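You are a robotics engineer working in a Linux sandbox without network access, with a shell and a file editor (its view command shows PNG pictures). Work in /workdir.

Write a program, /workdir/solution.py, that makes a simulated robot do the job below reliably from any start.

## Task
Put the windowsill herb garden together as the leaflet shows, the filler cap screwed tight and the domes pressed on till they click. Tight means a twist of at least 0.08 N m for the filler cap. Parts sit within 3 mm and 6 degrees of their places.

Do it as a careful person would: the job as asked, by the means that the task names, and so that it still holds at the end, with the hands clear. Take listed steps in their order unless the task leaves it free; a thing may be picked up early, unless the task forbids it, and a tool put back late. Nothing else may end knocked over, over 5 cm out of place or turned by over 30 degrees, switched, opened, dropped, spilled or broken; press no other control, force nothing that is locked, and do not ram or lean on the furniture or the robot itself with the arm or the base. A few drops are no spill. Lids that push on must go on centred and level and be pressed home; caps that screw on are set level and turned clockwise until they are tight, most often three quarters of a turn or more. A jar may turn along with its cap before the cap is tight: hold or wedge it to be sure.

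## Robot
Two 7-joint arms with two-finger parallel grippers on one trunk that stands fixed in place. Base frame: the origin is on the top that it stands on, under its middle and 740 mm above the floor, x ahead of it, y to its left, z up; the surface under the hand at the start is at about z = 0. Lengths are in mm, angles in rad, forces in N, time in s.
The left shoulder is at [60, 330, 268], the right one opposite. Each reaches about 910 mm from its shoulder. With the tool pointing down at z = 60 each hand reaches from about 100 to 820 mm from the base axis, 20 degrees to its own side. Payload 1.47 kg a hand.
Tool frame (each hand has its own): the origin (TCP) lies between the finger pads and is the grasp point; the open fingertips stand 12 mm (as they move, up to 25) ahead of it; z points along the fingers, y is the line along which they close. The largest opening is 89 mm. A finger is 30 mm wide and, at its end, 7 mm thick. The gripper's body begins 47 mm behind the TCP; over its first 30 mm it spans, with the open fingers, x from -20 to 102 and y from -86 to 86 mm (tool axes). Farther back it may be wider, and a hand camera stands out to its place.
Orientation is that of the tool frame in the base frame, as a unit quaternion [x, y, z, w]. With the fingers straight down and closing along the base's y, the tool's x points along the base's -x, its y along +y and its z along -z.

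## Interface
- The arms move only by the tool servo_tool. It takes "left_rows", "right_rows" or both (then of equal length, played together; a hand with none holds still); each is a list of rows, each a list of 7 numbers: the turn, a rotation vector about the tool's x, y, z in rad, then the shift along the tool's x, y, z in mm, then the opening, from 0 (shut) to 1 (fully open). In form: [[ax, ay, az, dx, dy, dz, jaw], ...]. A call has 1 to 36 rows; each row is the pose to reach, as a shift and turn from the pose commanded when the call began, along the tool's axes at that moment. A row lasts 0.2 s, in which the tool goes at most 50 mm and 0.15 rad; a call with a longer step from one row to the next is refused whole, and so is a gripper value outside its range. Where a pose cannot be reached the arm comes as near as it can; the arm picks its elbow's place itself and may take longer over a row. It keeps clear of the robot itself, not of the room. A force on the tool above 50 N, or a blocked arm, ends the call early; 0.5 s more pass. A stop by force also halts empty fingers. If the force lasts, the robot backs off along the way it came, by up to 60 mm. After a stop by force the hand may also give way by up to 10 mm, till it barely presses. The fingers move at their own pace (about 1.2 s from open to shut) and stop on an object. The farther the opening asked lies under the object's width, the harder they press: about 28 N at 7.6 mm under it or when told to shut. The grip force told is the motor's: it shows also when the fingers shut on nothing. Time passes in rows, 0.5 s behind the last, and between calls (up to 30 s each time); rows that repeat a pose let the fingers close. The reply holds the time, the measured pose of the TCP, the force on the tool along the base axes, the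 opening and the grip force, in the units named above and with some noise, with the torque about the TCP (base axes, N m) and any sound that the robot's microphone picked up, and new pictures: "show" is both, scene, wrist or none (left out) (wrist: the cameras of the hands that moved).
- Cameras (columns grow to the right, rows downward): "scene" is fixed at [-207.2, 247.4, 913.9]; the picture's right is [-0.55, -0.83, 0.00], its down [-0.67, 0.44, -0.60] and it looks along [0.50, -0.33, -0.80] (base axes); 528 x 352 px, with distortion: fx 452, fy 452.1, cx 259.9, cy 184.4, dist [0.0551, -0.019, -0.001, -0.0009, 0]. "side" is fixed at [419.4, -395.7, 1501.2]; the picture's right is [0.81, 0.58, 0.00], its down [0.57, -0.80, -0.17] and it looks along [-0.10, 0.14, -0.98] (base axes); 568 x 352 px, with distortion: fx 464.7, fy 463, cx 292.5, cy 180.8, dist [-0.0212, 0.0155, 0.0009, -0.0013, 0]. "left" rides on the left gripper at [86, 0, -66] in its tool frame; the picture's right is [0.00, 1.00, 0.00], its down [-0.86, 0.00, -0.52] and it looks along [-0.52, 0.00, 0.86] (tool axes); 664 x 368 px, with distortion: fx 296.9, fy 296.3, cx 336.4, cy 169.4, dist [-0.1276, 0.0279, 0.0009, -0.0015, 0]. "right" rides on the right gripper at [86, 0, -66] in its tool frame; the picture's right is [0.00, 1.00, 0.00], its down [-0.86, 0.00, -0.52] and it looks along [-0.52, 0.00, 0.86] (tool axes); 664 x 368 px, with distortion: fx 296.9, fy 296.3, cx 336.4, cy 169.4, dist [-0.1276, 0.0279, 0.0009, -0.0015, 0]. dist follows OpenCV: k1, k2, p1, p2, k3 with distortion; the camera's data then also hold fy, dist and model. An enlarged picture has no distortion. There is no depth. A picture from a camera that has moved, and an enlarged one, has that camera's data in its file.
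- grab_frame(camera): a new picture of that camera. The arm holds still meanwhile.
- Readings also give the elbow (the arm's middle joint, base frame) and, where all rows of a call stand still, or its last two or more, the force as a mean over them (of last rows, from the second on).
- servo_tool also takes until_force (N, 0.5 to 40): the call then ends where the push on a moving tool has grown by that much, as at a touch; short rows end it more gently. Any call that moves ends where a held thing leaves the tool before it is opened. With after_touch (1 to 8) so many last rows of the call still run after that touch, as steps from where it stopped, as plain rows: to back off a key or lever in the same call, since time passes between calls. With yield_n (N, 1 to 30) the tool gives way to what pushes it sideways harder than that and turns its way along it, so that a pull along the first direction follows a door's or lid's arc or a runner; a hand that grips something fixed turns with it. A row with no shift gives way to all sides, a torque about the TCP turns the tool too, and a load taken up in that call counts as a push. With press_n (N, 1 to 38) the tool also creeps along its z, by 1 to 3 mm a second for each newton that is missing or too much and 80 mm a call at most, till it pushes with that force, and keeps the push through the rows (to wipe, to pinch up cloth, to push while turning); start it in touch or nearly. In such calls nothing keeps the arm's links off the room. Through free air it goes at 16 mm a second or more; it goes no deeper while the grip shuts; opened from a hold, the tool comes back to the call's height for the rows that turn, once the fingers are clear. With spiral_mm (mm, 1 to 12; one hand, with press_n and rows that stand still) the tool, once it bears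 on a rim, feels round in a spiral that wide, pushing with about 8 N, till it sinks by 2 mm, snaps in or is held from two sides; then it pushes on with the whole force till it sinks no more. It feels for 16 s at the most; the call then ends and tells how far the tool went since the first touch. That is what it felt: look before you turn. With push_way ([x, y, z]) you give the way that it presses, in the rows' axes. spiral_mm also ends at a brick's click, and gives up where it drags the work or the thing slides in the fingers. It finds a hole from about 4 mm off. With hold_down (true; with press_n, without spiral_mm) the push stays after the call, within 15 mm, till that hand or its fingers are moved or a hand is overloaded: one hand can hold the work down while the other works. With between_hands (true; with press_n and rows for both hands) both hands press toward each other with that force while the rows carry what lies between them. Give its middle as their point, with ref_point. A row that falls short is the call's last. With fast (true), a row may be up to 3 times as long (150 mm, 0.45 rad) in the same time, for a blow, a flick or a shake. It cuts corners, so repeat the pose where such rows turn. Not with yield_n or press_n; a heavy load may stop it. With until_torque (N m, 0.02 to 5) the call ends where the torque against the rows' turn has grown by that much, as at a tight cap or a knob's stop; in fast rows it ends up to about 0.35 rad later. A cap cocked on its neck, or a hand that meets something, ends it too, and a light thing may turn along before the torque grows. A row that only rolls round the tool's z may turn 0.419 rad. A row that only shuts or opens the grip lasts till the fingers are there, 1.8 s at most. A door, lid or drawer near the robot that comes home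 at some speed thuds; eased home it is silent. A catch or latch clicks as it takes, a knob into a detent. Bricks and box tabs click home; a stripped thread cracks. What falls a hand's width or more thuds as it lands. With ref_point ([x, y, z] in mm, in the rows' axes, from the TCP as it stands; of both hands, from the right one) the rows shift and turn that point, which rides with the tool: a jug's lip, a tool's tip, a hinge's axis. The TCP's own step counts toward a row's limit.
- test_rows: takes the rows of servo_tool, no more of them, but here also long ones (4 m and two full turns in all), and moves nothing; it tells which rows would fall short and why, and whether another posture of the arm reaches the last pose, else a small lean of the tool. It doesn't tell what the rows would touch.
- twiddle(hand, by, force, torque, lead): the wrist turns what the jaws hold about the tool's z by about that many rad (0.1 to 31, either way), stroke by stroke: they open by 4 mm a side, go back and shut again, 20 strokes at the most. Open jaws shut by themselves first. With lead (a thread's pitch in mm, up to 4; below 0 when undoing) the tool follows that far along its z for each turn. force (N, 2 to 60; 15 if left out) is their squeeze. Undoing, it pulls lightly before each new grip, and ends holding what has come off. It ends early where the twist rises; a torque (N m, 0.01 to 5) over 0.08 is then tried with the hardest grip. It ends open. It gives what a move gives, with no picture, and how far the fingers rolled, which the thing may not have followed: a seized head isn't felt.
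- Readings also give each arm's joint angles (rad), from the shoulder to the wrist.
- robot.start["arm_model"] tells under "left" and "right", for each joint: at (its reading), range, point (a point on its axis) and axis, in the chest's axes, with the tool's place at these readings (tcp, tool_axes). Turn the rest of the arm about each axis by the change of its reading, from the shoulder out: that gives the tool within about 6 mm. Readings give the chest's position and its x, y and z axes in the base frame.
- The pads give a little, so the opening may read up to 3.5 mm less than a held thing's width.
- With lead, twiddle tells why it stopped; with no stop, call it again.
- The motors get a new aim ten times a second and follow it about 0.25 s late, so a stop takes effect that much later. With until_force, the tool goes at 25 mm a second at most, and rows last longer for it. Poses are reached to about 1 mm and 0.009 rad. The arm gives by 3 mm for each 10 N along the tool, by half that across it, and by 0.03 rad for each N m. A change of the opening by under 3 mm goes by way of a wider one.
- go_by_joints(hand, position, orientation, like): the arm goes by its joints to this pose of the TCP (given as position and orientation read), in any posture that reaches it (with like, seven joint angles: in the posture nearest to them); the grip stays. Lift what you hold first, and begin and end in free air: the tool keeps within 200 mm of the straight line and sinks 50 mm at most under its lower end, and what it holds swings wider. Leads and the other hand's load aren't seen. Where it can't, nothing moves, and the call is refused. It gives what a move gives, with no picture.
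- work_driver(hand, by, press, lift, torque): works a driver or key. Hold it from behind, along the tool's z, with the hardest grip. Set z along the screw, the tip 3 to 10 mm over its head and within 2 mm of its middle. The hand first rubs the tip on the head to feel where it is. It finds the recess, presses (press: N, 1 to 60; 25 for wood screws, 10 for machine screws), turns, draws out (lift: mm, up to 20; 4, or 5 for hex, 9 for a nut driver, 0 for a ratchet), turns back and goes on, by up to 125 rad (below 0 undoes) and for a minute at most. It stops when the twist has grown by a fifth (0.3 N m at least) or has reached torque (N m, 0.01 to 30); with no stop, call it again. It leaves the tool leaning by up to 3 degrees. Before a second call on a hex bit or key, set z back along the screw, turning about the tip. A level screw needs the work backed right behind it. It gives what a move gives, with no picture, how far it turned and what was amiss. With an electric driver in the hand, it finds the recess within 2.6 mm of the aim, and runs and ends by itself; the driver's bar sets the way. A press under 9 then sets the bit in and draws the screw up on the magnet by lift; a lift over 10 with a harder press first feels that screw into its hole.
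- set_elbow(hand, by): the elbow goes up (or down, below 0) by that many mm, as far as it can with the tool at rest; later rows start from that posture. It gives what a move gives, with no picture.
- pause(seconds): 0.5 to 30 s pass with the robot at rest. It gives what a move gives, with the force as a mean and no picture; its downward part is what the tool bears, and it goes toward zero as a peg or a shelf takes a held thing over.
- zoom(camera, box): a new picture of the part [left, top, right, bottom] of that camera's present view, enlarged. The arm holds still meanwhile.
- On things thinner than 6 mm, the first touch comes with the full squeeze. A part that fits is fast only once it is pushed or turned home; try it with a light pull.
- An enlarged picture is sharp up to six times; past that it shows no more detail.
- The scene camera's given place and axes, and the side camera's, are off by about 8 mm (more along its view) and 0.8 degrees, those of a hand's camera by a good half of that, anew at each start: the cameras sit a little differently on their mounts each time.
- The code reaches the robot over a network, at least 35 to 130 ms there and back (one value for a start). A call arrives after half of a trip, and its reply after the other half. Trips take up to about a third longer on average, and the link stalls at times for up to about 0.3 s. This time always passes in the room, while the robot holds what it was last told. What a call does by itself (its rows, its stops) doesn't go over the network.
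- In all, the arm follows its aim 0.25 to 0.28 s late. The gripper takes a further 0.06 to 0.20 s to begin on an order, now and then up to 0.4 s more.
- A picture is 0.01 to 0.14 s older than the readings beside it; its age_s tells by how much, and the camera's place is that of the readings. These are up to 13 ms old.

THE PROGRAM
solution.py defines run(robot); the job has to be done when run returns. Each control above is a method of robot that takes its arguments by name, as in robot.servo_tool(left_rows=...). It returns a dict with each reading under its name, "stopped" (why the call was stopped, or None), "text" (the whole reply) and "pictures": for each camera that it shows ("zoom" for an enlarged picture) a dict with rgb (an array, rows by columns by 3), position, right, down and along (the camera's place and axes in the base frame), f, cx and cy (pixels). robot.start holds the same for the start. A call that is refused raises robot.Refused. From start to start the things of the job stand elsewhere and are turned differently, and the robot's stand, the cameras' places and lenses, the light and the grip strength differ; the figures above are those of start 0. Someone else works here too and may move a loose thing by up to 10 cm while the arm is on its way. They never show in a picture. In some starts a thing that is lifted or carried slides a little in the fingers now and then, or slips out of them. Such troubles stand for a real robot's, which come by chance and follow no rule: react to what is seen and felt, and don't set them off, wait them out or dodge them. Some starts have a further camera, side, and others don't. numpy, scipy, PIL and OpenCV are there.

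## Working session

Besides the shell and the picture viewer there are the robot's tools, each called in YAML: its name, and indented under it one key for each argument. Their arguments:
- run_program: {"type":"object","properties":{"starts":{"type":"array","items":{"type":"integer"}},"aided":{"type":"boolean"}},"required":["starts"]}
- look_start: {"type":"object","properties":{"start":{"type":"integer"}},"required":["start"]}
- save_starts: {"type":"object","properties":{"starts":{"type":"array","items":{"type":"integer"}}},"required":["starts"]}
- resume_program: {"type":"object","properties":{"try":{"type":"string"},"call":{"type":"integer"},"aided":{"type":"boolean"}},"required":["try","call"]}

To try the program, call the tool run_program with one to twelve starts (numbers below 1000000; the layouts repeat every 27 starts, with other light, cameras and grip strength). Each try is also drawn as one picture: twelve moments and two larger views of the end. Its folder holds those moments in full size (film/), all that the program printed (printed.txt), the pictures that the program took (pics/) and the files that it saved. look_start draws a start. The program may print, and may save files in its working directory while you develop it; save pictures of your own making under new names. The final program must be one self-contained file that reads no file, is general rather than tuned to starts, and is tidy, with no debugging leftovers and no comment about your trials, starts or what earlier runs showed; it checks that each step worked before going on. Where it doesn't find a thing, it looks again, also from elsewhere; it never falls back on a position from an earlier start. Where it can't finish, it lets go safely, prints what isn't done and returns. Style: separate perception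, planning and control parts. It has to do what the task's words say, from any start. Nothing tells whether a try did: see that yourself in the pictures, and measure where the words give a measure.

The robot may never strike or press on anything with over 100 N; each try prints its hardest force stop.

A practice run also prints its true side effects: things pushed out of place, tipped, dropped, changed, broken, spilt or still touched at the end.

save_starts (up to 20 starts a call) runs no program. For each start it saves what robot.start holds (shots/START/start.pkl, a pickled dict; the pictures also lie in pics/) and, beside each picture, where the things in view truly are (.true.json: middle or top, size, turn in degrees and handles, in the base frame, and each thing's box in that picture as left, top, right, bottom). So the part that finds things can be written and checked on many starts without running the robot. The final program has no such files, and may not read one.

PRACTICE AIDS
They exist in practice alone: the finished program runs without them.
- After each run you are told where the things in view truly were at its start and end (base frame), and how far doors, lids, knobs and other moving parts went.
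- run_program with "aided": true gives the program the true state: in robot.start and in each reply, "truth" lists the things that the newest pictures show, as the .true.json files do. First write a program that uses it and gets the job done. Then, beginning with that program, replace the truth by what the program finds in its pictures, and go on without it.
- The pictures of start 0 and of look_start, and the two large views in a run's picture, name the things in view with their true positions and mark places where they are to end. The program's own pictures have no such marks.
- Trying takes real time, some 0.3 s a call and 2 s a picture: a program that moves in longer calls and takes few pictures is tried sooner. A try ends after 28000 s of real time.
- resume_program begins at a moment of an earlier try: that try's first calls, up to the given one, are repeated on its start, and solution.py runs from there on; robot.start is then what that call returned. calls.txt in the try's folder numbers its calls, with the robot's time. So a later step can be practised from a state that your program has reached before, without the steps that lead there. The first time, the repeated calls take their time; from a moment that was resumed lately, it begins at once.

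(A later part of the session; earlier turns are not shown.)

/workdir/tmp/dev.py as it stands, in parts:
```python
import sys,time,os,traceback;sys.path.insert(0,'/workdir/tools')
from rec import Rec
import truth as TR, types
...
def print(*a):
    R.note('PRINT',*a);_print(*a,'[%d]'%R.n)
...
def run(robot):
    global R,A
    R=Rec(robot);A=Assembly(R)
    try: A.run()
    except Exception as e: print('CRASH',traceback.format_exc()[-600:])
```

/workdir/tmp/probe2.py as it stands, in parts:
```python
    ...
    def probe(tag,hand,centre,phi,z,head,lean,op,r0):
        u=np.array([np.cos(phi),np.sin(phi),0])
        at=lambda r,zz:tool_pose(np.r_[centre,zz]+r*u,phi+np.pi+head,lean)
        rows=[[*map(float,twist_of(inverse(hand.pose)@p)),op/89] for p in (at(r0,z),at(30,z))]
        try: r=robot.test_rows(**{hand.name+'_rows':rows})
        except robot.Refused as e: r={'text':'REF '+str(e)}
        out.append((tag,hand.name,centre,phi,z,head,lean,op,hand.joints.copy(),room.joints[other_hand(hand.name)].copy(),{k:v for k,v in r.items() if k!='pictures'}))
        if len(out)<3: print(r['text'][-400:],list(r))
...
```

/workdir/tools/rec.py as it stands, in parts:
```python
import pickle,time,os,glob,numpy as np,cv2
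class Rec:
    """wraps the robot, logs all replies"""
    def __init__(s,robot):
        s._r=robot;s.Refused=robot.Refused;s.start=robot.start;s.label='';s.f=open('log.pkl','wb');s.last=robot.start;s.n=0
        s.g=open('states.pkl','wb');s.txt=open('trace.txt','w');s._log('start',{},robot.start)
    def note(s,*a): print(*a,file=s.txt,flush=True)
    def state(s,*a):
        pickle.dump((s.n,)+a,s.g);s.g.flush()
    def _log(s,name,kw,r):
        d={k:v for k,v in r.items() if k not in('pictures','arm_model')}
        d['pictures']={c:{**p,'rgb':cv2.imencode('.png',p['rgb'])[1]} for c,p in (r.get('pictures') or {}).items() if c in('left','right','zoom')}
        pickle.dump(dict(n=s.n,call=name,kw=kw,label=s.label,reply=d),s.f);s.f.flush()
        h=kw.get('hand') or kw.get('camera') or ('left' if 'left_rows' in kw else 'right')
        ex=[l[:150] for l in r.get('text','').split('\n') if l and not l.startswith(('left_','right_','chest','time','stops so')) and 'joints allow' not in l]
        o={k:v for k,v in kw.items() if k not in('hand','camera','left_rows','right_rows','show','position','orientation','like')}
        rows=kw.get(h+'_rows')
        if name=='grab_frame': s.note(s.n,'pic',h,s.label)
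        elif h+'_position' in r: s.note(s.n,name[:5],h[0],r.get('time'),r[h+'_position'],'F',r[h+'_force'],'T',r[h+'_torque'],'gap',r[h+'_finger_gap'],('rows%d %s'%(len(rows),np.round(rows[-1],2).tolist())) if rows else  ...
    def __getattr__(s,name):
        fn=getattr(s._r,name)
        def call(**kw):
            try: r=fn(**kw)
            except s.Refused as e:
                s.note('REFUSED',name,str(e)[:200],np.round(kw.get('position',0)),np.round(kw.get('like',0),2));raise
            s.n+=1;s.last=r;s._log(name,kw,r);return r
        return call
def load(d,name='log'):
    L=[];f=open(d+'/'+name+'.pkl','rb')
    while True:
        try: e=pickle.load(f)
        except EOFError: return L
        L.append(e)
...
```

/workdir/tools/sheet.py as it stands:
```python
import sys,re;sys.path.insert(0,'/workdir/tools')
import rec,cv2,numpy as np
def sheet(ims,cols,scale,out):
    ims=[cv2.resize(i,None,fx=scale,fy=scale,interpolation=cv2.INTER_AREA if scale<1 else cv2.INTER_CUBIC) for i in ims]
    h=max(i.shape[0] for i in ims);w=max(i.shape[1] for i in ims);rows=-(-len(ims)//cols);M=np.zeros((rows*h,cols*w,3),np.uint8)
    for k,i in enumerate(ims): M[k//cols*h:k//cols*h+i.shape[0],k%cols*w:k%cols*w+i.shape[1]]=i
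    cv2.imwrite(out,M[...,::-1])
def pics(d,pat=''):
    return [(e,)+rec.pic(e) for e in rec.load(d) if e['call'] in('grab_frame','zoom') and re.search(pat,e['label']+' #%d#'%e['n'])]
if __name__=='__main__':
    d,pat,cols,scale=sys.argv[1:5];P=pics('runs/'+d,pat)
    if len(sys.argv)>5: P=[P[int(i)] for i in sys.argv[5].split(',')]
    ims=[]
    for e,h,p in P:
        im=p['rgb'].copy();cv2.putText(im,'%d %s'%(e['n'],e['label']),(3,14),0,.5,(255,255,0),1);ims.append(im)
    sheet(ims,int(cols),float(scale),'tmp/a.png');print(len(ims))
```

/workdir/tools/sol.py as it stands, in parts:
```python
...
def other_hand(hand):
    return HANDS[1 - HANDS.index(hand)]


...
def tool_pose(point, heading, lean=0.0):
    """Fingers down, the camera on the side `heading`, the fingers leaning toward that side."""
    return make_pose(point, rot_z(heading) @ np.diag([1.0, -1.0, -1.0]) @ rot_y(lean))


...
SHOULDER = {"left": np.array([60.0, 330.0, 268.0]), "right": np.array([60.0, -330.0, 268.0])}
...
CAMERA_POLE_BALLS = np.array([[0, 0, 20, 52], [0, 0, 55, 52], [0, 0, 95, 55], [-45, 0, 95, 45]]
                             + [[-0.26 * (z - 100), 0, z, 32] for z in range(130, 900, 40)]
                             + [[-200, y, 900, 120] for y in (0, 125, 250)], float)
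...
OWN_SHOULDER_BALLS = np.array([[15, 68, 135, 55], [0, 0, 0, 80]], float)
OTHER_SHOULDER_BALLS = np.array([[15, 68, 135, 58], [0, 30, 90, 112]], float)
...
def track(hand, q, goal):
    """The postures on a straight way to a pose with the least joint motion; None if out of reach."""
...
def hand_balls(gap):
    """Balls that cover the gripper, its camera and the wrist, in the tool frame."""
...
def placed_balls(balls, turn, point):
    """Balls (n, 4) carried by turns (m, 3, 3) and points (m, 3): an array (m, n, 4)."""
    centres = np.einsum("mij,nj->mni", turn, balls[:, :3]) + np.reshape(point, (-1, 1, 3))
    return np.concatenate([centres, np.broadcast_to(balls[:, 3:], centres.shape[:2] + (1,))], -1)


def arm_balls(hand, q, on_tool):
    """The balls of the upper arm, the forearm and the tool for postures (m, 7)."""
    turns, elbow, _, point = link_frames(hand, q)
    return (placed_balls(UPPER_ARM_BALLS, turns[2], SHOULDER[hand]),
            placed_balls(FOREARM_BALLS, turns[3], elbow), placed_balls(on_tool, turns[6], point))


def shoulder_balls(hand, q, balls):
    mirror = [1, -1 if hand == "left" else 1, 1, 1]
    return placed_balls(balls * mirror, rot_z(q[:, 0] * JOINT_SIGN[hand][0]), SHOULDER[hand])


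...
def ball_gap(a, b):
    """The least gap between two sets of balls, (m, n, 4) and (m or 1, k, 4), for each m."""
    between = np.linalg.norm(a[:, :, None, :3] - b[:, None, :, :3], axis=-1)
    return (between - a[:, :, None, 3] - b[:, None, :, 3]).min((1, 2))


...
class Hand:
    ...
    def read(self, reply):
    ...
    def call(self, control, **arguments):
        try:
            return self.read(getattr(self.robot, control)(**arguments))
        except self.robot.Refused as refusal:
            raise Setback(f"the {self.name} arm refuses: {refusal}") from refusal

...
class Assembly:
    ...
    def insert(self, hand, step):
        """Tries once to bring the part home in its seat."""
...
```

```bash
cd /workdir && python3 - <<'E'
s=open('tools/rec.py').read()
s=s.replace("""        def call(**kw):
            try: r=fn(**kw)""","""        def call(**kw):
            s.tries=s.__dict__.get('tries',0)+1
            if s.tries>1600 or s.last.get('time',0)>2600: s.note('WATCHDOG');raise Watchdog()
            try: r=fn(**kw)""").replace("class Rec:","class Watchdog(BaseException): pass\nclass Rec:")
s=s.replace("s.n+=1;s.last=r;","s.n+=1;s.last=r if name!='test_rows' else s.last;")
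s=s.replace("        elif h+'_position' in r:","        elif name=='test_rows': s.note(s.n,'test',h[0],r.get(h+' hand would fall short'),[l[:200] for l in ex if 'row' in l])\n        elif h+'_position' in r:")
open('tools/rec.py','w').write(s)
s=open('tmp/dev.py').read()
s=s.replace("from rec import Rec","from rec import Rec,Watchdog").replace("    except Exception as e: print('CRASH'","    except (Exception,Watchdog) as e: print('CRASH'")
open('tmp/dev.py','w').write(s)
E
python3 - <<'E'
import pickle
D=pickle.load(open('/workdir/runs/015_start10/probe.pkl','rb'))
for d in (D[0],D[200]): print(d[-1])
E
cat > tmp/pr3.py <<'E'
import sys,pickle,collections;sys.path.insert(0,'tools')
from sol import *
np.set_printoptions(precision=0,suppress=True,linewidth=200)
B=pickle.load(open('tmp/bound.pkl','rb'));R=[]
for tag,h,c,phi,z,head,lean,op,q,qo,r,why in B:
    if op!=68: continue
    u=np.array([np.cos(phi),np.sin(phi),0]);at=lambda r:tool_pose(np.r_[c,z]+r*u,phi+np.pi+head,lean)
    w=track(h,q,at({'own':260,'other':300,'pole':240}[tag]));w=w if w is None else track(h,w[-1],at(r))
    R.append(dict(tag=tag,h=h,phi=phi,z=z,head=head,lean=lean,r=r,why=why,pose=at(r),q=None if w is None else w[-1],qo=qo))
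pickle.dump(R,open('tmp/bound2.pkl','wb'))
H=hand_balls(89)
T=collections.defaultdict(dict)
for e in R:
    tool=placed_balls(H,e['pose'][None,:3,:3],e['pose'][:3,3]);o=other_hand(e['h']);qo=e['qo'][None]
    col=np.array([[0,0,z,78] for z in range(-250,-40,30)],float)+np.r_[SHOULDER['left'],0]
    if e['tag']=='own': g=[ball_gap(tool,col[None])[0]]+([ball_gap(tool,shoulder_balls(e['h'],e['q'][None],OWN_SHOULDER_BALLS))[0]] if e['q'] is not None else [])
    elif e['tag']=='other': g=[ball_gap(tool,col[None])[0],ball_gap(tool,shoulder_balls(o,qo,OTHER_SHOULDER_BALLS))[0],ball_gap(tool,arm_balls(o,qo,H)[0])[0]]
    else: g=[ball_gap(tool,CAMERA_POLE_BALLS[None])[0]]
    T[e['tag'],e['phi'],e['lean'],e['z']][round(e['head']/np.pi*4)]='%4.0f%s%d'%(min(g),'o' if 'other' in e['why'] else 'b',np.argmin(g))
for k in sorted(T):
    if k[0]!='pole' or k[3]<100: print('%-5s %4.1f lean %.1f z %3d'%k,' '.join(T[k].get(i,'      ') for i in range(8)))
E
python3 tmp/pr3.py
```

```text
{'stopped': None, 'text': "left hand would fall short: row 2 (row 2: the arm would meet the robot's body; short by 153.0 mm and 0.0 rad; no clear posture reaches the last pose from here)", 'left hand would fall short': "row 2 (row 2: the arm would meet the robot's body; short by 153.0 mm and 0.0 rad; no clear posture reaches the last pose from here)", 'truth': [{'name': 'garden tank', 'centre': [123.0, -607.0, 30.0], 'size': [300.0, 128.0, 60.0], 'yaw': 0.0, 'tilt': 0, 'foot_top_z': [0.0, 60.0]}, {'name': 'garden deck', 'centre': [447.0, -472.0, 10.0], 'size': [291.0, 91.0, 20.0], 'yaw': -88.0, 'tilt': 0, 'foot_top_z': [0.0, 20.0]}, {'name': 'plant basket', 'centre': [185.0, 0.0, 25.0], 'size': [52.0, 49.0, 49.0], 'yaw': -89.0, 'tilt': 0, 'foot_top_z': [0.0, 49.0]}, {'name': 'seedling plug', 'centre': [298.0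, -96.0, 33.0], 'size': [34.0, 34.0, 66.0], 'yaw': -114.0, 'tilt': 0, 'foot_top_z': [0.0, 66.0]}, {'name': 'plant basket', 'centre': [291.0, -476.0, 25.0], 'size': [52.0, 49.0, 49.0], 'yaw': 91.0, 'tilt': 0, 'foot_top_z': [0.0, 49.0]}, {'name': 'seedling plug', 'centre': [491.0, -27.0, 33.0], 'size': [34.0, 34.0, 66.0], 'yaw': 152.0, 'tilt': 0, 'foot_top_z': [0.0, 66.0]}, {'name': 'plant basket', 'centre': [81.0, -127.0, 25.0], 'size': [52.0, 49.0, 49.0], 'yaw': 96.0, 'tilt': 0, 'foot_top_z': [0.0, 49.0]}, {'name': 'seedling plug', 'centre': [285.0, -228.0, 33.0], 'size': [34.0, 34.0, 66.0], 'yaw': 16.0, 'tilt': 0, 'foot_top_z': [0.0, 66.0]}, {'name': 'water gauge', 'centre': [346.0, -727.0, 46.0], 'size': [18.0, 18.0, 81.0], 'yaw': -79.0, 'tilt': 0, 'foot_top_z': [5.0, 86.0]}, {'name': 'lamp post', 'centre': [415.0, -714.0, 90.0], 'size': [14.0, 14.0, 170.0], 'yaw': -79.0, 'tilt': 0, 'foot_top_z': [5.0, 175.0]}, {'name': 'lamp bar', 'centre': [379.0, -827.0, 13.0], 'size': [260.0, 94.0, 26.0], 'yaw': -180.0, 'tilt': 0, 'foot_top_z': [0.0, 26.0]}, {'name': 'filler cap', 'centre': [331.0, -595.0, 8.0], 'size': [39.0, 39.0, 16.0], 'yaw': 5.0, 'tilt': 0, 'foot_top_z': [0.0, 16.0]}, {'name': 'dome', 'centre': [142.0, -487.0, 18.0], 'size': [51.0, 48.0, 36.0], 'yaw': 13.0, 'tilt': 0, 'foot_top_z': [0.0, 37.0]}, {'name': 'dome', 'centre': [161.0, -405.0, 18.0], 'size': [51.0, 48.0, 36.0], 'yaw': -30.0, 'tilt': 0, 'foot_top_z': [0.0, 37.0]}, {'name': 'dome', 'centre': [461.0, -226.0, 18.0], 'size': [51.0, 48.0, 36.0], 'yaw': -84.0, 'tilt': 0, 'foot_top_z': [0.0, 37.0]}, {'name': 'door panel', 'centre': [362.0, 130.0, 72.0], 'size': [104.0, 6.0, 133.0], 'yaw': -90.0, 'tilt': 2, 'foot_top_z': [5.0, 138.0]}]}
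{'stopped': None, 'text': "right hand would fall short: row 1, 2 (row 1: the arm would meet the robot's body; short by 56.0 mm and 0.0 rad; no clear posture reaches the last pose from here)", 'right hand would fall short': "row 1, 2 (row 1: the arm would meet the robot's body; short by 56.0 mm and 0.0 rad; no clear posture reaches the last pose from here)", 'truth': [{'name': 'garden tank', 'centre': [123.0, -607.0, 30.0], 'size': [300.0, 128.0, 60.0], 'yaw': 0.0, 'tilt': 0, 'foot_top_z': [0.0, 60.0]}, {'name': 'garden deck', 'centre': [447.0, -472.0, 10.0], 'size': [291.0, 91.0, 20.0], 'yaw': -88.0, 'tilt': 0, 'foot_top_z': [0.0, 20.0]}, {'name': 'plant basket', 'centre': [185.0, 0.0, 25.0], 'size': [52.0, 49.0, 49.0], 'yaw': -89.0, 'tilt': 0, 'foot_top_z': [0.0, 49.0]}, {'name': 'seedling plug', 'centre': [298.0, -96.0, 33.0], 'size': [34.0, 34.0, 66.0], 'yaw': -114.0, 'tilt': 0, 'foot_top_z': [0.0, 66.0]}, {'name': 'plant basket', 'centre': [291.0, -476.0, 25.0], 'size': [52.0, 49.0, 49.0], 'yaw': 91.0, 'tilt': 0, 'foot_top_z': [0.0, 49.0]}, {'name': 'seedling plug', 'centre': [491.0, -27.0, 33.0], 'size': [34.0, 34.0, 66.0], 'yaw': 152.0, 'tilt': 0, 'foot_top_z': [0.0, 66.0]}, {'name': 'plant basket', 'centre': [81.0, -127.0, 25.0], 'size': [52.0, 49.0, 49.0], 'yaw': 96.0, 'tilt': 0, 'foot_top_z': [0.0, 49.0]}, {'name': 'seedling plug', 'centre': [285.0, -228.0, 33.0], 'size': [34.0, 34.0, 66.0], 'yaw': 16.0, 'tilt': 0, 'foot_top_z': [0.0, 66.0]}, {'name': 'water gauge', 'centre': [346.0, -727.0, 46.0], 'size': [18.0, 18.0, 81.0], 'yaw': -79.0, 'tilt': 0, 'foot_top_z': [5.0, 86.0]}, {'name': 'lamp post', 'centre': [415.0, -714.0, 90.0], 'size': [14.0, 14.0, 170.0], 'yaw': -79.0, 'tilt': 0, 'foot_top_z': [5.0, 175.0]}, {'name': 'lamp bar', 'centre': [379.0, -827.0, 13.0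], 'size': [260.0, 94.0, 26.0], 'yaw': -180.0, 'tilt': 0, 'foot_top_z': [0.0, 26.0]}, {'name': 'filler cap', 'centre': [331.0, -595.0, 8.0], 'size': [39.0, 39.0, 16.0], 'yaw': 5.0, 'tilt': 0, 'foot_top_z': [0.0, 16.0]}, {'name': 'dome', 'centre': [142.0, -487.0, 18.0], 'size': [51.0, 48.0, 36.0], 'yaw': 13.0, 'tilt': 0, 'foot_top_z': [0.0, 37.0]}, {'name': 'dome', 'centre': [161.0, -405.0, 18.0], 'size': [51.0, 48.0, 36.0], 'yaw': -30.0, 'tilt': 0, 'foot_top_z': [0.0, 37.0]}, {'name': 'dome', 'centre': [461.0, -226.0, 18.0], 'size': [51.0, 48.0, 36.0], 'yaw': -84.0, 'tilt': 0, 'foot_top_z': [0.0, 37.0]}, {'name': 'door panel', 'centre': [268.0, 130.0, 72.0], 'size': [104.0, 6.0, 133.0], 'yaw': -90.0, 'tilt': 2, 'foot_top_z': [5.0, 138.0]}]}
other -1.6 lean 0.0 z  30  -30b0   23b1         -17b1   10b1   22b1  -86b0  -51b1
other -1.6 lean 0.0 z  90  -89b0  -47b1         -92b1  -63b1  -48b1  -11b0  -42o1
other -1.6 lean 0.0 z 150 -114b1  -99b1         137b1 -111b1 -100b1  -12o0  -23o1
other -1.6 lean 0.0 z 220  -25o1  -41o1         105b1         -38o1  -19o1  -26o1
other -1.6 lean 0.4 z  90                       -31o1                            
other -1.6 lean 0.4 z 150                       -25o1                            
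other -1.6 lean 0.4 z 220         -24o1         -21o1                       -25o1
other -1.6 lean 0.8 z  90                        -7o1                            
other -1.6 lean 0.8 z 150                       -22o1                            
other -1.6 lean 0.8 z 220         -25o1         -14o1                            
other -0.9 lean 0.0 z  30  -12b0  -34o1   -5b1  -36o1  -38o1  -32o1   -6b1  -38o1
other -0.9 lean 0.0 z  90  -13b0  -21o1  -21o1  -21o1  -21o1  -21o1  -21o1  -21o1
other -0.9 lean 0.0 z 150   -1o0  -15o1  -17o1  -17o1  -17o1  -17o1  -15o1    8o1
other -0.9 lean 0.0 z 220  -26o1  -10o1  -23o1  -10o1    3o1   -9o1  -17o1    7o1
other -0.9 lean 0.4 z  30  -19b0   -9b0    0b0   -0o1  -25o1  -25o2   -8b0  -16b0
other -0.9 lean 0.4 z  90  -19o0   -4b0   -8o0  -19o1  -31o1  -47o1  -17b0  -13b0
other -0.9 lean 0.4 z 150   -3o2  -12o2   -9o1  -20o1  -19o1  -36o1  -12o0   16o1
other -0.9 lean 0.4 z 220  -12o1  -12o1   -5o1  -11o1  -16o1  -13o1  -24o1   -9o1
other -0.9 lean 0.8 z  30  -23b0    4b0    2b0   50o1  -29o0   -8b0  -13b0   -4b0
other -0.9 lean 0.8 z  90  -24o0    6b0  -11b0   20o1         -13o0  -17b0   -4b0
other -0.9 lean 0.8 z 150  -10o2   -6b0   -4o0    3o1         -14o2   -8b0  -10o0
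other -0.9 lean 0.8 z 220  -19o1  -12o1   15o1  -10o1         -28o1  -20o2  -17o1
other -0.3 lean 0.0 z  30   -7b0   -5o1   -2o1   -3o1   -3o1   -3o1   -3o1   -3o1
other -0.3 lean 0.0 z  90  -15o1  -15o1   -9o1  -15o1  -15o1  -15o1   -7o1  -15o1
other -0.3 lean 0.0 z 150   46o1   -5o1    6o1   -2o1    5o1   -6o1    7o1    4o1
other -0.3 lean 0.0 z 220   14o1   -7o1   15o1   -5o1   16o1   -8o1   17o1    1o1
other -0.3 lean 0.4 z  30  -15b0   -5o0          16o1    4o1  -26o1    0b0   -7b0
other -0.3 lean 0.4 z  90    5o0   -0o0          -4o1  -13o1  -23o1   -8b0   12o0
other -0.3 lean 0.4 z 150   28o1                -14o1  -24o1  -18o1    1o0   32o1
other -0.3 lean 0.4 z 220   -6o1                       -17o1   -8o1   10o1   -2o1
other -0.3 lean 0.8 z  30  -20b0                               -5b0   -4b0    7b0
other -0.3 lean 0.8 z  90   25o0                              -14o0  -11b0   14o0
other -0.3 lean 0.8 z 150   17o1                              -17o1   -4o0   20o1
other -0.3 lean 0.8 z 220  -12o1                               -5o1    7o1   -7o1
own    0.0 lean 0.0 z  30   -5b0   11b0    3b0   -7b0    8b0   28b0    3b0   -7b0
own    0.0 lean 0.0 z  90  -14b0    2b0    2b0   -8b0    9b0    2b0   -5b0  -11b0
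own    0.0 lean 0.0 z 150  -10b0   10b1   -1b1  -14b1   15b1  -21b1  -17b0  -13b1
own    0.0 lean 0.0 z 220  -15b1   -5b1  -12b1  -13b1   20b1  -21b1   -6b1  -13b1
own    0.0 lean 0.4 z  30  -12b0   -7b0    4b0  -21b1    4b0   45b1    4b0   -5b0
own    0.0 lean 0.4 z  90  -27b0   -2b0   -4b0   -9b1  -18b1   -5b1   -7b0   -0b0
own    0.0 lean 0.4 z 150   -2b0    0b0   -6b0  -11b1   -9b1  -63b1  -15b0   -3b0
own    0.0 lean 0.4 z 220   27b0         -19b1  -15b1   17b1  -56b1   -6b1  -10b0
own    0.0 lean 0.8 z  30  -19b0    8b0    1b0   -6b0          24b0    1b0    9b0
own    0.0 lean 0.8 z  90  -27b0    8b0   -8b0  -18b0          47b1  -11b0    9b0
own    0.0 lean 0.8 z 150    7b0   13b0   -2b0   -3b1          19b1  -13b0   -3b0
own    0.0 lean 0.8 z 220           2b0  -14b1  -14b1  -25b1  -27b1   -4b1  -13b0
pole  -0.7 lean 0.0 z  30  -34b0  -10b0  -24b0   -8b0   -6b0   -9b0  -24b0   -9b0
pole  -0.7 lean 0.0 z  90  -11b0  -24b0  -24b0  -22b0   10b0  -24b0  -26b0  -21b0
pole  -0.7 lean 0.4 z  30  -38b0   -3b0  -22b0  -32b0  -24b0                     
pole  -0.7 lean 0.4 z  90  -22b0  -19b0  -26b0  -22b0  -24b0  -25b0              
pole  -0.7 lean 0.8 z  30  -18b0    5b0   -8b0  -32b0  -27b0                     
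pole  -0.7 lean 0.8 z  90         -21b0  -25b0  -25b0  -29b0                     
pole   0.0 lean 0.0 z  30  -42b0  -10b0  -24b0   -8b0   -6b0   -9b0  -24b0   -8b0
pole   0.0 lean 0.0 z  90  -14b0  -22b0  -26b0  -22b0    7b0  -23b0  -26b0  -21b0
pole   0.0 lean 0.4 z  30  -39b0   -3b0  -22b0  -32b0  -24b0  -32b0  -23b0   -0b0
pole   0.0 lean 0.4 z  90  -24b0  -18b0  -26b0  -26b0  -24b0  -26b0  -26b0  -17b0
pole   0.0 lean 0.8 z  30  -18b0    5b0   -8b0  -32b0  -27b0  -33b0   -8b0    8b0
pole   0.0 lean 0.8 z  90         -19b0  -25b0  -29b0  -28b0  -29b0  -25b0  -18b0
```

```bash
cd /workdir && cat tmp/lie0.py tools/pv.py; grep -n "twidd" runs/014_start3/trace.txt | head -5 | cut -c1-420; grep -n "twidd" runs/014_start1/trace.txt | head -8 | cut -c1-330; sed -n '/^399 /,/^412 /p' runs/014_start4/trace.txt | cut -c1-200 | head -30
```

```text
import sys;sys.path.insert(0,'tools')
from pv import *
ims=[]
for s,name,n0 in((4,'dome',399),(6,'basket',166)):
    R=Run('014_start%d'%s);c=[]
    for P in R.P:
        if P.n>n0 and P.n<n0+45:
            t=[t for t in P.truth if name in t['name'] and t['tilt']>20]
            if t:
                px=P.project(np.array([t[0]['centre']],float))[0]
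                if P.contains(px[None],45)[0]: c.append((P,px,t[0]))
    print(c[0][2])
    for P,px,t in c[:4]: ims.append(overlay(P,[],k=4,box=[px[0]-40,px[1]-40,px[0]+40,px[1]+40],marks=False))
    ims+=[ims[0]*0]*(-len(ims)%4)
sheet(ims,4,1,'tmp/a.png')
"""offline perception helpers"""
import sys,pickle,os,re,glob;sys.path.insert(0,'/workdir/tools')
import rec,cv2,numpy as np,sol as S,truth as TR
from sheet import sheet
np.set_printoptions(precision=2,suppress=True,linewidth=200)
class Run:
    def __init__(s,name):
        s.name=name;s.start=int(name.split('start')[-1]);s.cams={h:S.Camera() for h in S.HANDS};s.P=[];gap={};tcp={}
        for e in rec.load('/workdir/runs/'+name):
            r=e['reply']
            for h in S.HANDS:
                if h+'_finger_gap' in r: gap[h]=r[h+'_finger_gap'];tcp[h]=r[h+'_position']
            if e['call']=='grab_frame':
                h,p=rec.pic(e);P=S.Picture(s.cams[h],p,tcp[h],gap[h]);P.hand=h;P.n=e['n'];P.label=e['label'];P.truth=r.get('truth');P.gap=gap[h];s.P.append(P)
        for h,c in s.cams.items():
            g=np.stack(np.meshgrid(np.arange(150,450,8.),np.arange(-300,300,8.)+S.SHOULDER[h][1],[0.]),-1).reshape(-1,3);v=[]
            for P in s.sel('survey',h):
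                px=P.project(g);px=px[P.contains(px)&(px[:,1]<220)].astype(int);v.append(P.rgb[px[:,1],px[:,0]])
            c.table=np.median(np.vstack(v),0)
        f='/workdir/tmp/mount_%s.pkl'%name
        if os.path.exists(f):
            for h,e in pickle.load(open(f,'rb')).items(): s.cams[h].error=e
    def save(s): pickle.dump({h:c.error for h,c in s.cams.items()},open('/workdir/tmp/mount_%s.pkl'%s.name,'wb'))
    def sel(s,pat,h=None): return [P for P in s.P if re.search(pat,P.label+' #%d#'%P.n) and h in(None,P.hand)]
def true_things(P): return [x for x in(TR.thing_of(S,t) for t in P.truth) if x]
def overlay(P,things,others=None,k=2,box=None,marks=True):
    im=P.rgb;x0,y0=0,0
    if box is not None: x0,y0,x1,y1=[int(v) for v in box];x0=max(x0,0);y0=max(y0,0);im=im[y0:y1,x0:x1]
    im=cv2.resize(im,None,fx=k,fy=k,interpolation=cv2.INTER_CUBIC)
    for e in S.edges_of(things,[P],things if others is None else others) if marks else []:
        o,f=e.measure(2)
        for p,ok in zip(e.pixels,f&(abs(o)<1.2)):
            cv2.circle(im,tuple((((p-[x0,y0]+.5)*k-.5)*16).astype(int).tolist()),16,(255,255,0) if ok else (255,0,255),-1,cv2.LINE_AA,4)
    return im
KN={k.name:k for k in S.KIT}
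def replay(R,state):
    """Eyes as they were before a logged call; gives (eyes, things, last picture)"""
    n,name,before,idx,cams=state;room=S.Room()
    room.things=[S.Thing(KN[k],S.twist_pose(S.twist_of(p)),None if st is None else S.STEPS[st],lost) for k,p,st,lost in before]
    E=S.Eyes(room)
    for h,(e,t) in cams.items(): R.cams[h].error=e;R.cams[h].table=t
    E.cameras=R.cams;P=[p for p in R.P if p.n<=n][-1];P.__dict__.pop('colours',None);P.__dict__.pop('light',None)
    return E,[None if i is None else room.things[i] for i in idx],P
def err(thing,P):
    k=thing.kind;c=[t for t in P.truth if TR.kinds(S).get(t['name'].split()[-1]) is k]
    mid=S.apply(thing.pose,{S.BAR:[0,29.3,13],S.TANK:[0,14,30],S.GAUGE:[0,0,40.5],S.CAP:[0,0,8],S.DOME:[0,0,18.5]}.get(k,[0,0,k.height/2]))
    if not c: return np.full(4,np.nan)
    t=min(c,key=lambda t:np.linalg.norm(t['centre']-mid))
    return np.r_[mid-t['centre'],np.degrees(S.wrap(k.turns*(S.yaw_of(thing.pose)-np.radians(t['yaw'])))/k.turns) if k.turns else 0]
109:88 twidd r 146.1 [202.2, -322.3, 91.8] F [0.3, -0.1, 0.2] T [0.03, -0.01, -0.04] gap 57.4  {'by': 1.5, 'force': 20, 'torque': 0.15, 'lead': 3.0} ['fingers rolled: 1.501', 'strokes: 2']
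112:91 twidd r 184.2 [202.6, -322.2, 90.3] F [-0.1, -1.2, -0.1] T [-0.04, 0.03, 0.05] gap 38.9  {'by': 1.9, 'force': 20, 'torque': 0.15, 'lead': 3.0} ['fingers rolled: 0.052', 'strokes: 3', 'stopped: the arm has no room for the strokes']
118:97 twidd r 220.3 [202.4, -321.0, 90.1] F [-0.1, 0.4, -0.3] T [0.01, 0.0, 0.03] gap 38.7  {'by': 1.9, 'force': 20, 'torque': 0.15, 'lead': 3.0} ['fingers rolled: 0.052', 'strokes: 3', 'stopped: the arm has no room for the strokes']
124:103 twidd r 255.8 [202.8, -323.1, 89.6] F [0.4, 0.7, 0.0] T [-0.02, 0.0, -0.02] gap 38.6  {'by': 1.9, 'force': 20, 'torque': 0.15, 'lead': 3.0} ['fingers rolled: 0.052', 'strokes: 3', 'stopped: the arm has no room for the strokes']
130:109 twidd r 291.7 [202.6, -321.9, 90.5] F [0.2, 0.1, 0.1] T [0.0, 0.0, -0.01] gap 38.8  {'by': 1.9, 'force': 20, 'torque': 0.15, 'lead': 3.0} ['fingers rolled: 0.052', 'strokes: 3', 'stopped: the arm has no room for the strokes']
103:82 twidd l 136.5 [318.1, 267.9, 92.1] F [-0.7, 0.7, 0.2] T [-0.01, -0.01, -0.04] gap 57.2  {'by': 1.5, 'force': 20, 'torque': 0.15, 'lead': 3.0} ['fingers rolled: 1.501', 'strokes: 2']
106:85 twidd l 148.7 [318.6, 268.0, 90.1] F [-0.4, 0.4, -0.3] T [-0.02, 0.02, 0.0] gap 57.2  {'by': 1.9, 'force': 20, 'torque': 0.15, 'lead': 3.0} ['fingers rolled: 1.902', 'strokes: 2']
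110:89 twidd l 161.9 [318.0, 267.9, 90.7] F [0.1, 0.1, 0.5] T [0.0, 0.0, -0.01] gap 57.6  {'by': 1.9, 'force': 20, 'torque': 0.15, 'lead': 3.0} ['fingers rolled: 1.902', 'strokes: 2']
112:91 twidd l 173.3 [318.3, 267.7, 89.7] F [1.0, 0.0, 0.1] T [-0.01, -0.01, -0.04] gap 57.6  {'by': 1.9, 'force': 20, 'torque': 0.15, 'lead': 3.0} ['fingers rolled: 1.902', 'strokes: 2']
114:93 twidd l 184.7 [319.1, 268.0, 89.4] F [0.1, 0.0, 0.2] T [0.0, 0.0, 0.01] gap 57.6  {'by': 1.9, 'force': 20, 'torque': 0.15, 'lead': 3.0} ['fingers rolled: 1.902', 'strokes: 2']
116:95 twidd l 201.6 [318.7, 267.8, 90.5] F [-0.5, 0.1, -0.6] T [0.0, 0.01, 0.01] gap 57.6  {'by': 1.9, 'force': 20, 'torque': 0.15, 'lead': 3.0} ['fingers rolled: 0.192', 'strokes: 2', 'stopped: the twist at the wrist rose to the torque asked for']
399 go_by l 644.0 [277.5, -237.8, 210.3] F [-0.8, 0.7, -0.1] T [-0.01, 0.03, -0.01] gap 0.1 dq0.04  ['stopped (left hand): the held thing left the tool; the commanded pose is now the measured one']
PRINT Setback: the dome isn't in the fingers.
== search_for dome
400 go_by l 646.0 [222.5, -140.7, 337.9] F [-0.3, -0.7, 0.0] T [0.03, 0.02, 0.0] gap 0.1 dq0.05  
401 pic left search_for dome
402 go_by l 647.8 [237.3, -257.9, 337.2] F [-0.9, 0.0, -0.3] T [-0.01, -0.02, 0.04] gap 0.1 dq0.14  
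403 pic left search_for dome
   > again lost=True dome 0.00/0 err [ -2.6  61.9 -69.5] tilt 0.0/0 BIG
404 go_by l 650.0 [470.0, 28.7, 434.7] F [0.5, 0.6, 0.1] T [0.01, 0.02, 0.0] gap 0.1 dq0.02  
405 go_by l 651.3 [424.2, 388.5, 520.7] F [-0.2, 0.6, 0.6] T [0.01, -0.06, -0.03] gap 0.1 dq0.01  
406 go_by l 654.7 [100.9, 749.7, 377.9] F [0.3, -0.5, 0.4] T [0.0, -0.02, -0.02] gap 0.1 dq0.02  
407 go_by r 657.1 [317.1, -455.1, 364.1] F [-0.2, 0.4, 0.0] T [0.04, -0.01, -0.03] gap 60.4 dq0.01  
408 go_by r 659.3 [186.3, -236.6, 337.7] F [0.1, 0.1, -0.6] T [0.02, -0.03, 0.0] gap 60.4 dq0.01  
409 pic right search_for dome
410 go_by r 661.1 [305.2, -94.2, 338.5] F [-0.2, -0.7, -0.5] T [0.0, -0.02, 0.02] gap 60.4 dq0.00  
411 pic right search_for dome
412 go_by r 663.1 [304.6, -435.9, 337.9] F [-1.3, 0.2, 0.7] T [-0.01, 0.03, -0.02] gap 60.9 dq0.00  
```

```bash
cd /workdir && python3 tmp/lie0.py; sed -n '100,118p' runs/014_start3/trace.txt | cut -c1-330; grep -h "thud\|left the tool" runs/01[0-4]_start[0-24-9]*/trace.txt runs/013_start3*/trace.txt 2>/dev/null| cut -c1-260
```

```text
{'name': 'dome', 'centre': [377.0, -216.0, 24.0], 'size': [51.0, 48.0, 36.0], 'yaw': 54.0, 'tilt': 114, 'foot_top_z': [-15.0, 63.0]}
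{'name': 'plant basket', 'centre': [405.0, 13.0, 23.0], 'size': [52.0, 49.0, 49.0], 'yaw': 45.0, 'tilt': 76, 'foot_top_z': [-11.0, 57.0]}
81 servo r 132.6 [200.3, -322.5, 117.1] F [-0.3, 0.0, 0.4] T [0.01, -0.01, -0.02] gap 38.4 rows3 [0.0, 0.0, -0.0, -0.1, -0.33, 79.85, 0.0]  
82 pic right put_in filler cap
   > held d[ 0.1 -0.   0. ] p-0.1 filler cap 0.97/34 err [-0.5  0.6 -0.3] tilt 0.2/0
   > base g0.81 deck 0.73/196 err [-0.1  0.3  0. ] tilt 0.0/0 yaw 0.0
83 servo r 134.0 [202.4, -320.6, 103.8] F [-0.2, -0.3, -0.1] T [0.01, -0.03, -0.02] gap 38.4 rows2 [0.0, -0.0, 0.0, 1.11, -1.06, 13.62, 0.0]  
84 servo r 135.0 [202.2, -322.1, 104.0] F [-0.2, 0.0, 0.2] T [-0.01, -0.06, -0.01] gap 38.4 rows2 [0.0, -0.0, 0.0, -0.33, 1.3, 0.31, 0.0]  
85 servo r 135.9 [201.8, -321.4, 102.9] F [-0.6, -0.9, -0.6] T [-0.03, -0.03, 0.01] gap 38.4 rows2 [-0.0, 0.01, -0.0, -0.52, -0.2, 0.51, 0.0]  
86 servo r 136.9 [202.3, -322.2, 104.0] F [-0.2, 0.3, 0.1] T [0.0, 0.01, 0.02] gap 38.4 rows2 [0.01, 0.0, 0.0, 0.05, 0.38, -0.58, 0.0]  
87 servo r 139.1 [201.9, -321.8, 92.3] F [0.2, -1.0, 0.9] T [-0.02, 0.02, 0.0] gap 38.4 rows11 [0.0, -0.0, 0.0, -0.79, -0.25, 19.51, 0.0] {'until_force': 3} ["stopped in row 8 (right hand): the force on the tool changed by as much as was asked; the commanded pose now lies on the row's line, as far along as t"]
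88 twidd r 146.1 [202.2, -322.3, 91.8] F [0.3, -0.1, 0.2] T [0.03, -0.01, -0.04] gap 57.4  {'by': 1.5, 'force': 20, 'torque': 0.15, 'lead': 3.0} ['fingers rolled: 1.501', 'strokes: 2']
89 servo r 146.9 [202.2, -322.3, 91.8] F [0.5, -0.5, 0.1] T [0.0, 0.0, -0.02] gap 57.4 rows1 [0.0, 0.0, 0.0, 0.0, 0.0, 0.0, 0.65]  
90 servo r 147.6 [202.2, -322.3, 91.8] F [0.2, 0.2, 0.1] T [0.01, -0.02, 0.0] gap 57.4 rows15 [-0.0, 0.0, -1.9, -0.43, 0.4, 1.26, 0.65]  ["right hand out of reach, approached as far as the arm can: row 1 (row 1: the arm would meet the robot's body; short by 0.0 mm and 0.122 rad)", "stopped in row 1 (right hand): the arm was bloc
91 twidd r 184.2 [202.6, -322.2, 90.3] F [-0.1, -1.2, -0.1] T [-0.04, 0.03, 0.05] gap 38.9  {'by': 1.9, 'force': 20, 'torque': 0.15, 'lead': 3.0} ['fingers rolled: 0.052', 'strokes: 3', 'stopped: the arm has no room for the strokes']
92 servo r 185.4 [202.6, -322.2, 90.3] F [0.4, 0.3, -0.3] T [0.04, -0.02, 0.0] gap 57.9 rows1 [0.0, 0.0, 0.0, 0.0, 0.0, 0.0, 0.65]  
93 servo r 187.0 [202.8, -321.4, 90.3] F [-0.3, 0.5, 0.2] T [0.01, -0.01, 0.03] gap 57.9 rows19 [0.01, -0.01, -2.52, 0.23, 0.77, -0.24, 0.65]  ["right hand out of reach, approached as far as the arm can: row 5 (row 5: the arm would meet the robot's body; short by 0.0 mm and 0.175 rad)"]
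94 servo r 187.8 [202.8, -321.4, 90.4] F [0.0, -0.4, 0.0] T [0.0, -0.02, -0.02] gap 57.9 rows16 [0.01, -0.0, -1.99, 0.63, 0.76, -0.24, 0.65]  ["right hand out of reach, approached as far as the arm can: row 1 (row 1: the arm would meet the robot's body; short by 0.0 mm and 0.14 rad)"]
95 servo r 188.6 [202.8, -321.4, 90.4] F [0.0, 0.6, -0.5] T [0.01, 0.03, 0.02] gap 57.9 rows16 [0.01, -0.0, -1.99, 0.63, 0.76, -0.14, 0.65]  ["right hand out of reach, approached as far as the arm can: row 1 (row 1: the arm would meet the robot's body; short by 0.0 mm and 0.14 rad)"]
96 servo r 189.4 [202.8, -321.4, 90.4] F [0.0, -0.2, 0.4] T [-0.01, 0.01, 0.03] gap 57.9 rows16 [0.01, -0.0, -1.99, 0.63, 0.76, -0.14, 0.65]  ["right hand out of reach, approached as far as the arm can: row 1 (row 1: the arm would meet the robot's body; short by 0.0 mm and 0.14 rad)"]
97 twidd r 220.3 [202.4, -321.0, 90.1] F [-0.1, 0.4, -0.3] T [0.01, 0.0, 0.03] gap 38.7  {'by': 1.9, 'force': 20, 'torque': 0.15, 'lead': 3.0} ['fingers rolled: 0.052', 'strokes: 3', 'stopped: the arm has no room for the strokes']
166 servo r 272.0 [240.6, -37.7, 91.9] F [-0.1, -0.4, 0.5] T [-0.01, 0.01, 0.01] gap 0.1 rows4 [0.0, 0.0, 0.0, 0.0, 0.0, -35.0, 0.0]  ['stopped in row 4 (right hand): the held thing left the tool; the commanded pose is now the measured one']
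389 servo l 583.4 [400.7, 208.7, 65.0] F [0.1, -0.4, -0.7] T [0.01, 0.0, 0.01] gap 0.2 rows4 [0.0, 0.0, 0.0, 0.0, 0.0, -35.0, 0.0]  ['stopped in row 4 (left hand): the held thing left the tool; the commanded pose is now the measured one']
57 go_by r 125.5 [257.1, -672.8, 263.0] F [-0.6, -0.5, 0.2] T [-0.02, -0.02, 0.01] gap 0.2 dq0.13  ['stopped (right hand): the held thing left the tool; the commanded pose is now the measured one']
83 servo l 147.6 [62.6, -205.4, 65.8] F [-0.1, -0.1, -0.2] T [0.03, 0.0, 0.01] gap 0.1 rows4 [0.0, 0.0, -0.0, 13.54, -0.15, -32.28, 0.0]  ['stopped in row 4 (left hand): the held thing left the tool; the commanded pose is now the measured one']
63 servo r 146.3 [161.0, 80.5, 226.0] F [-0.6, 0.1, -0.8] T [0.05, 0.0, -0.01] gap 0.1 rows4 [0.35, 0.16, 0.01, 1.28, -13.94, 7.16, 0.0]  ['stopped in row 3 (right hand): the held thing left the tool; the commanded pose is now the measured one']
399 go_by l 644.0 [277.5, -237.8, 210.3] F [-0.8, 0.7, -0.1] T [-0.01, 0.03, -0.01] gap 0.1 dq0.04  ['stopped (left hand): the held thing left the tool; the commanded pose is now the measured one']
166 go_by l 317.7 [233.7, -151.5, 193.6] F [-0.5, 0.1, -0.4] T [0.02, -0.04, -0.01] gap 0.0 dq0.04  ['heard: thud', 'stopped (left hand): the held thing left the tool; the commanded pose is now the measured one']
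```

View /workdir/tmp/a.png

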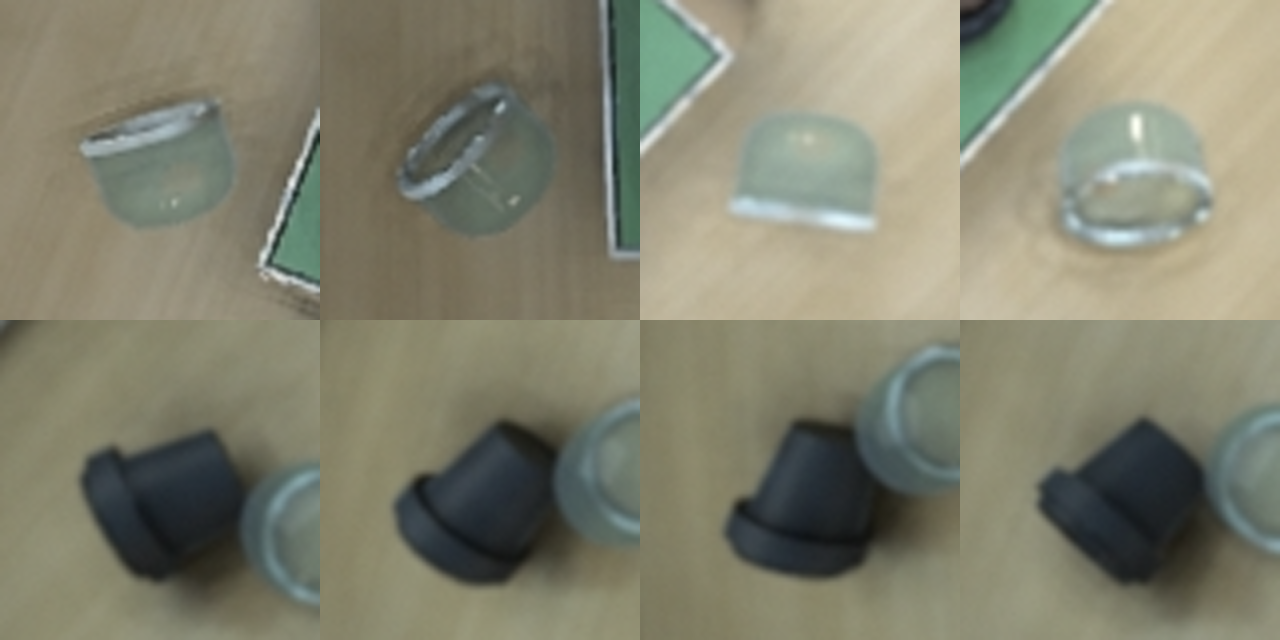

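```bash
cd /workdir && cat > tmp/pr4.py <<'E'
import sys,pickle,collections;sys.path.insert(0,'tools')
from sol import *
from scipy.optimize import least_squares
np.set_printoptions(precision=0,suppress=True,linewidth=200)
R=[e for e in pickle.load(open('tmp/bound2.pkl','rb')) if e['tag']!='pole' and e['phi']>-1.5 and 'body' in e['why']]
P=np.array([e['pose'] for e in R])
col=(np.array([[0,0,z,48] for z in range(-260,-40,15)],float)+np.r_[SHOULDER['left'],0])[None]
def balls(p): return np.array([[0,s*p[0],p[1],p[2]] for s in(-1,1)]+[[0,s*p[3],p[4],p[5]] for s in(-1,1)]+[[p[6],0,p[7],p[8]],[0,0,-130,p[9]],[0,0,-180,p[9]],[0,0,-230,p[9]]])
def res(p): return ball_gap(placed_balls(balls(p),P[:,:3,:3],P[:,:3,3]),col)
p0=np.array([60,-65,55,45,-5,35,80,-65,50,78.])
r=least_squares(lambda p:np.r_[res(p),(p-p0)*.15],p0,loss='cauchy',f_scale=4);print(r.x)
T=collections.defaultdict(dict)
for e,g in zip(R,res(r.x.round())): T[e['tag'],e['phi'],e['lean'],e['z']][round(e['head']/np.pi*4)]='%4.0f'%g
for k in sorted(T): print('%-5s %4.1f lean %.1f z %3d'%k,' '.join(T[k].get(i,'    ') for i in range(8)))
D=pickle.load(open('runs/015_start10/probe.pkl','rb'))
print({(d[-1]['text'][:90],str([k for k in d[-1]])) for d in D if 'row 2' not in d[-1]['text'] and 'row 1' not in d[-1]['text']})
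E
python3 tmp/pr4.py
```

```text
[ 49. -55.  63. 109.  54.   6.  72. -86.  57.  81.]
other -0.9 lean 0.0 z  30   -1         2                   1     
other -0.9 lean 0.0 z  90   -2                                   
other -0.9 lean 0.4 z  30   -4   -3    5                  -4  -11
other -0.9 lean 0.4 z  90         2                      -13   -8
other -0.9 lean 0.8 z  30   -4    2    5             -2  -11   -1
other -0.9 lean 0.8 z  90         0   -8                 -15   -3
other -0.9 lean 0.8 z 150        -3                       -5     
other -0.3 lean 0.0 z  30    4                                   
other -0.3 lean 0.4 z  30    0                             5   -1
other -0.3 lean 0.4 z  90                                 -4     
other -0.3 lean 0.8 z  30   -1                       -0   -1    3
other -0.3 lean 0.8 z  90                                 -8     
own    0.0 lean 0.0 z  30    6   12    8  -10    0   24    8   -8
own    0.0 lean 0.0 z  90   -3    2    4  -11   -7   -2   -3  -13
own    0.0 lean 0.0 z 150   -0   35    4  -16   17    2  -15  -15
own    0.0 lean 0.0 z 220   28   26   -7   -3   33    7   -2    1
own    0.0 lean 0.4 z  30    3   -1    9  -14   -1   54    9    1
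own    0.0 lean 0.4 z  90  -12    3    0   -2    3   26   -2    5
own    0.0 lean 0.4 z 150    8    2   -2   -1    5   -2  -11   -1
own    0.0 lean 0.4 z 220   28       -12   -3   37    7    0    3
own    0.0 lean 0.8 z  30   -0    3    4   -1        22    4    4
own    0.0 lean 0.8 z  90   -8    1   -5  -10        53   -8    1
own    0.0 lean 0.8 z 150   14    4    1    7        52  -11   -3
own    0.0 lean 0.8 z 220        -2   -3    5   18   24    6   -4
{('every row is in reach', "['stopped', 'text', 'every row is in reach', 'truth']")}
```

```bash
cd /workdir && for f in runs/01[0-4]_start*/printed.txt; do echo "$(dirname $f | cut -c6-) $(grep -h "isn't" $f | cut -c10-70 | head -4| tr '\n' ' ')"; done
```

```text
010_start0 
010_start19 
010_start5 
011_start0 
011_start12 
011_start17 
011_start2 
011_start3 
011_start4 he basket isn't in the fingers call 166 t 272.0 
011_start5 
011_start6 
011_start7 he dome isn't in the fingers call 389 t 583.4 
011_start9 
012_start0 the deck isn't where it was. [71] 
012_start18 the deck isn't where it was. [68] 
012_start2 the deck isn't where it was. [67] 
012_start4 
012_start5 the deck isn't where it was. [72] 
012_start8 
013_start0 the tank isn't where it was. [474] 
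013_start18 the basket isn't where it was. [242] 
013_start2 the basket isn't where it was. [231] 
013_start4 the deck isn't in the fingers. [57] 
013_start5 the filler cap isn't in the fingers. [83] 
013_start8 the deck isn't in the fingers. [63] 
014_start1 
014_start10 
014_start11 
014_start13 the dome isn't in the fingers. [401] 
014_start3 
014_start4 the dome isn't in the fingers. [399] 
014_start6 the basket isn't in the fingers. [166] 
014_start7 the dome isn't in the fingers. [438] the dome isn't in the fingers. [468] the dome isn't in the fingers. [498] 
014_start8 the plug isn't where it was. [237] 
014_start9 the plug isn't where it was. [273] 
```

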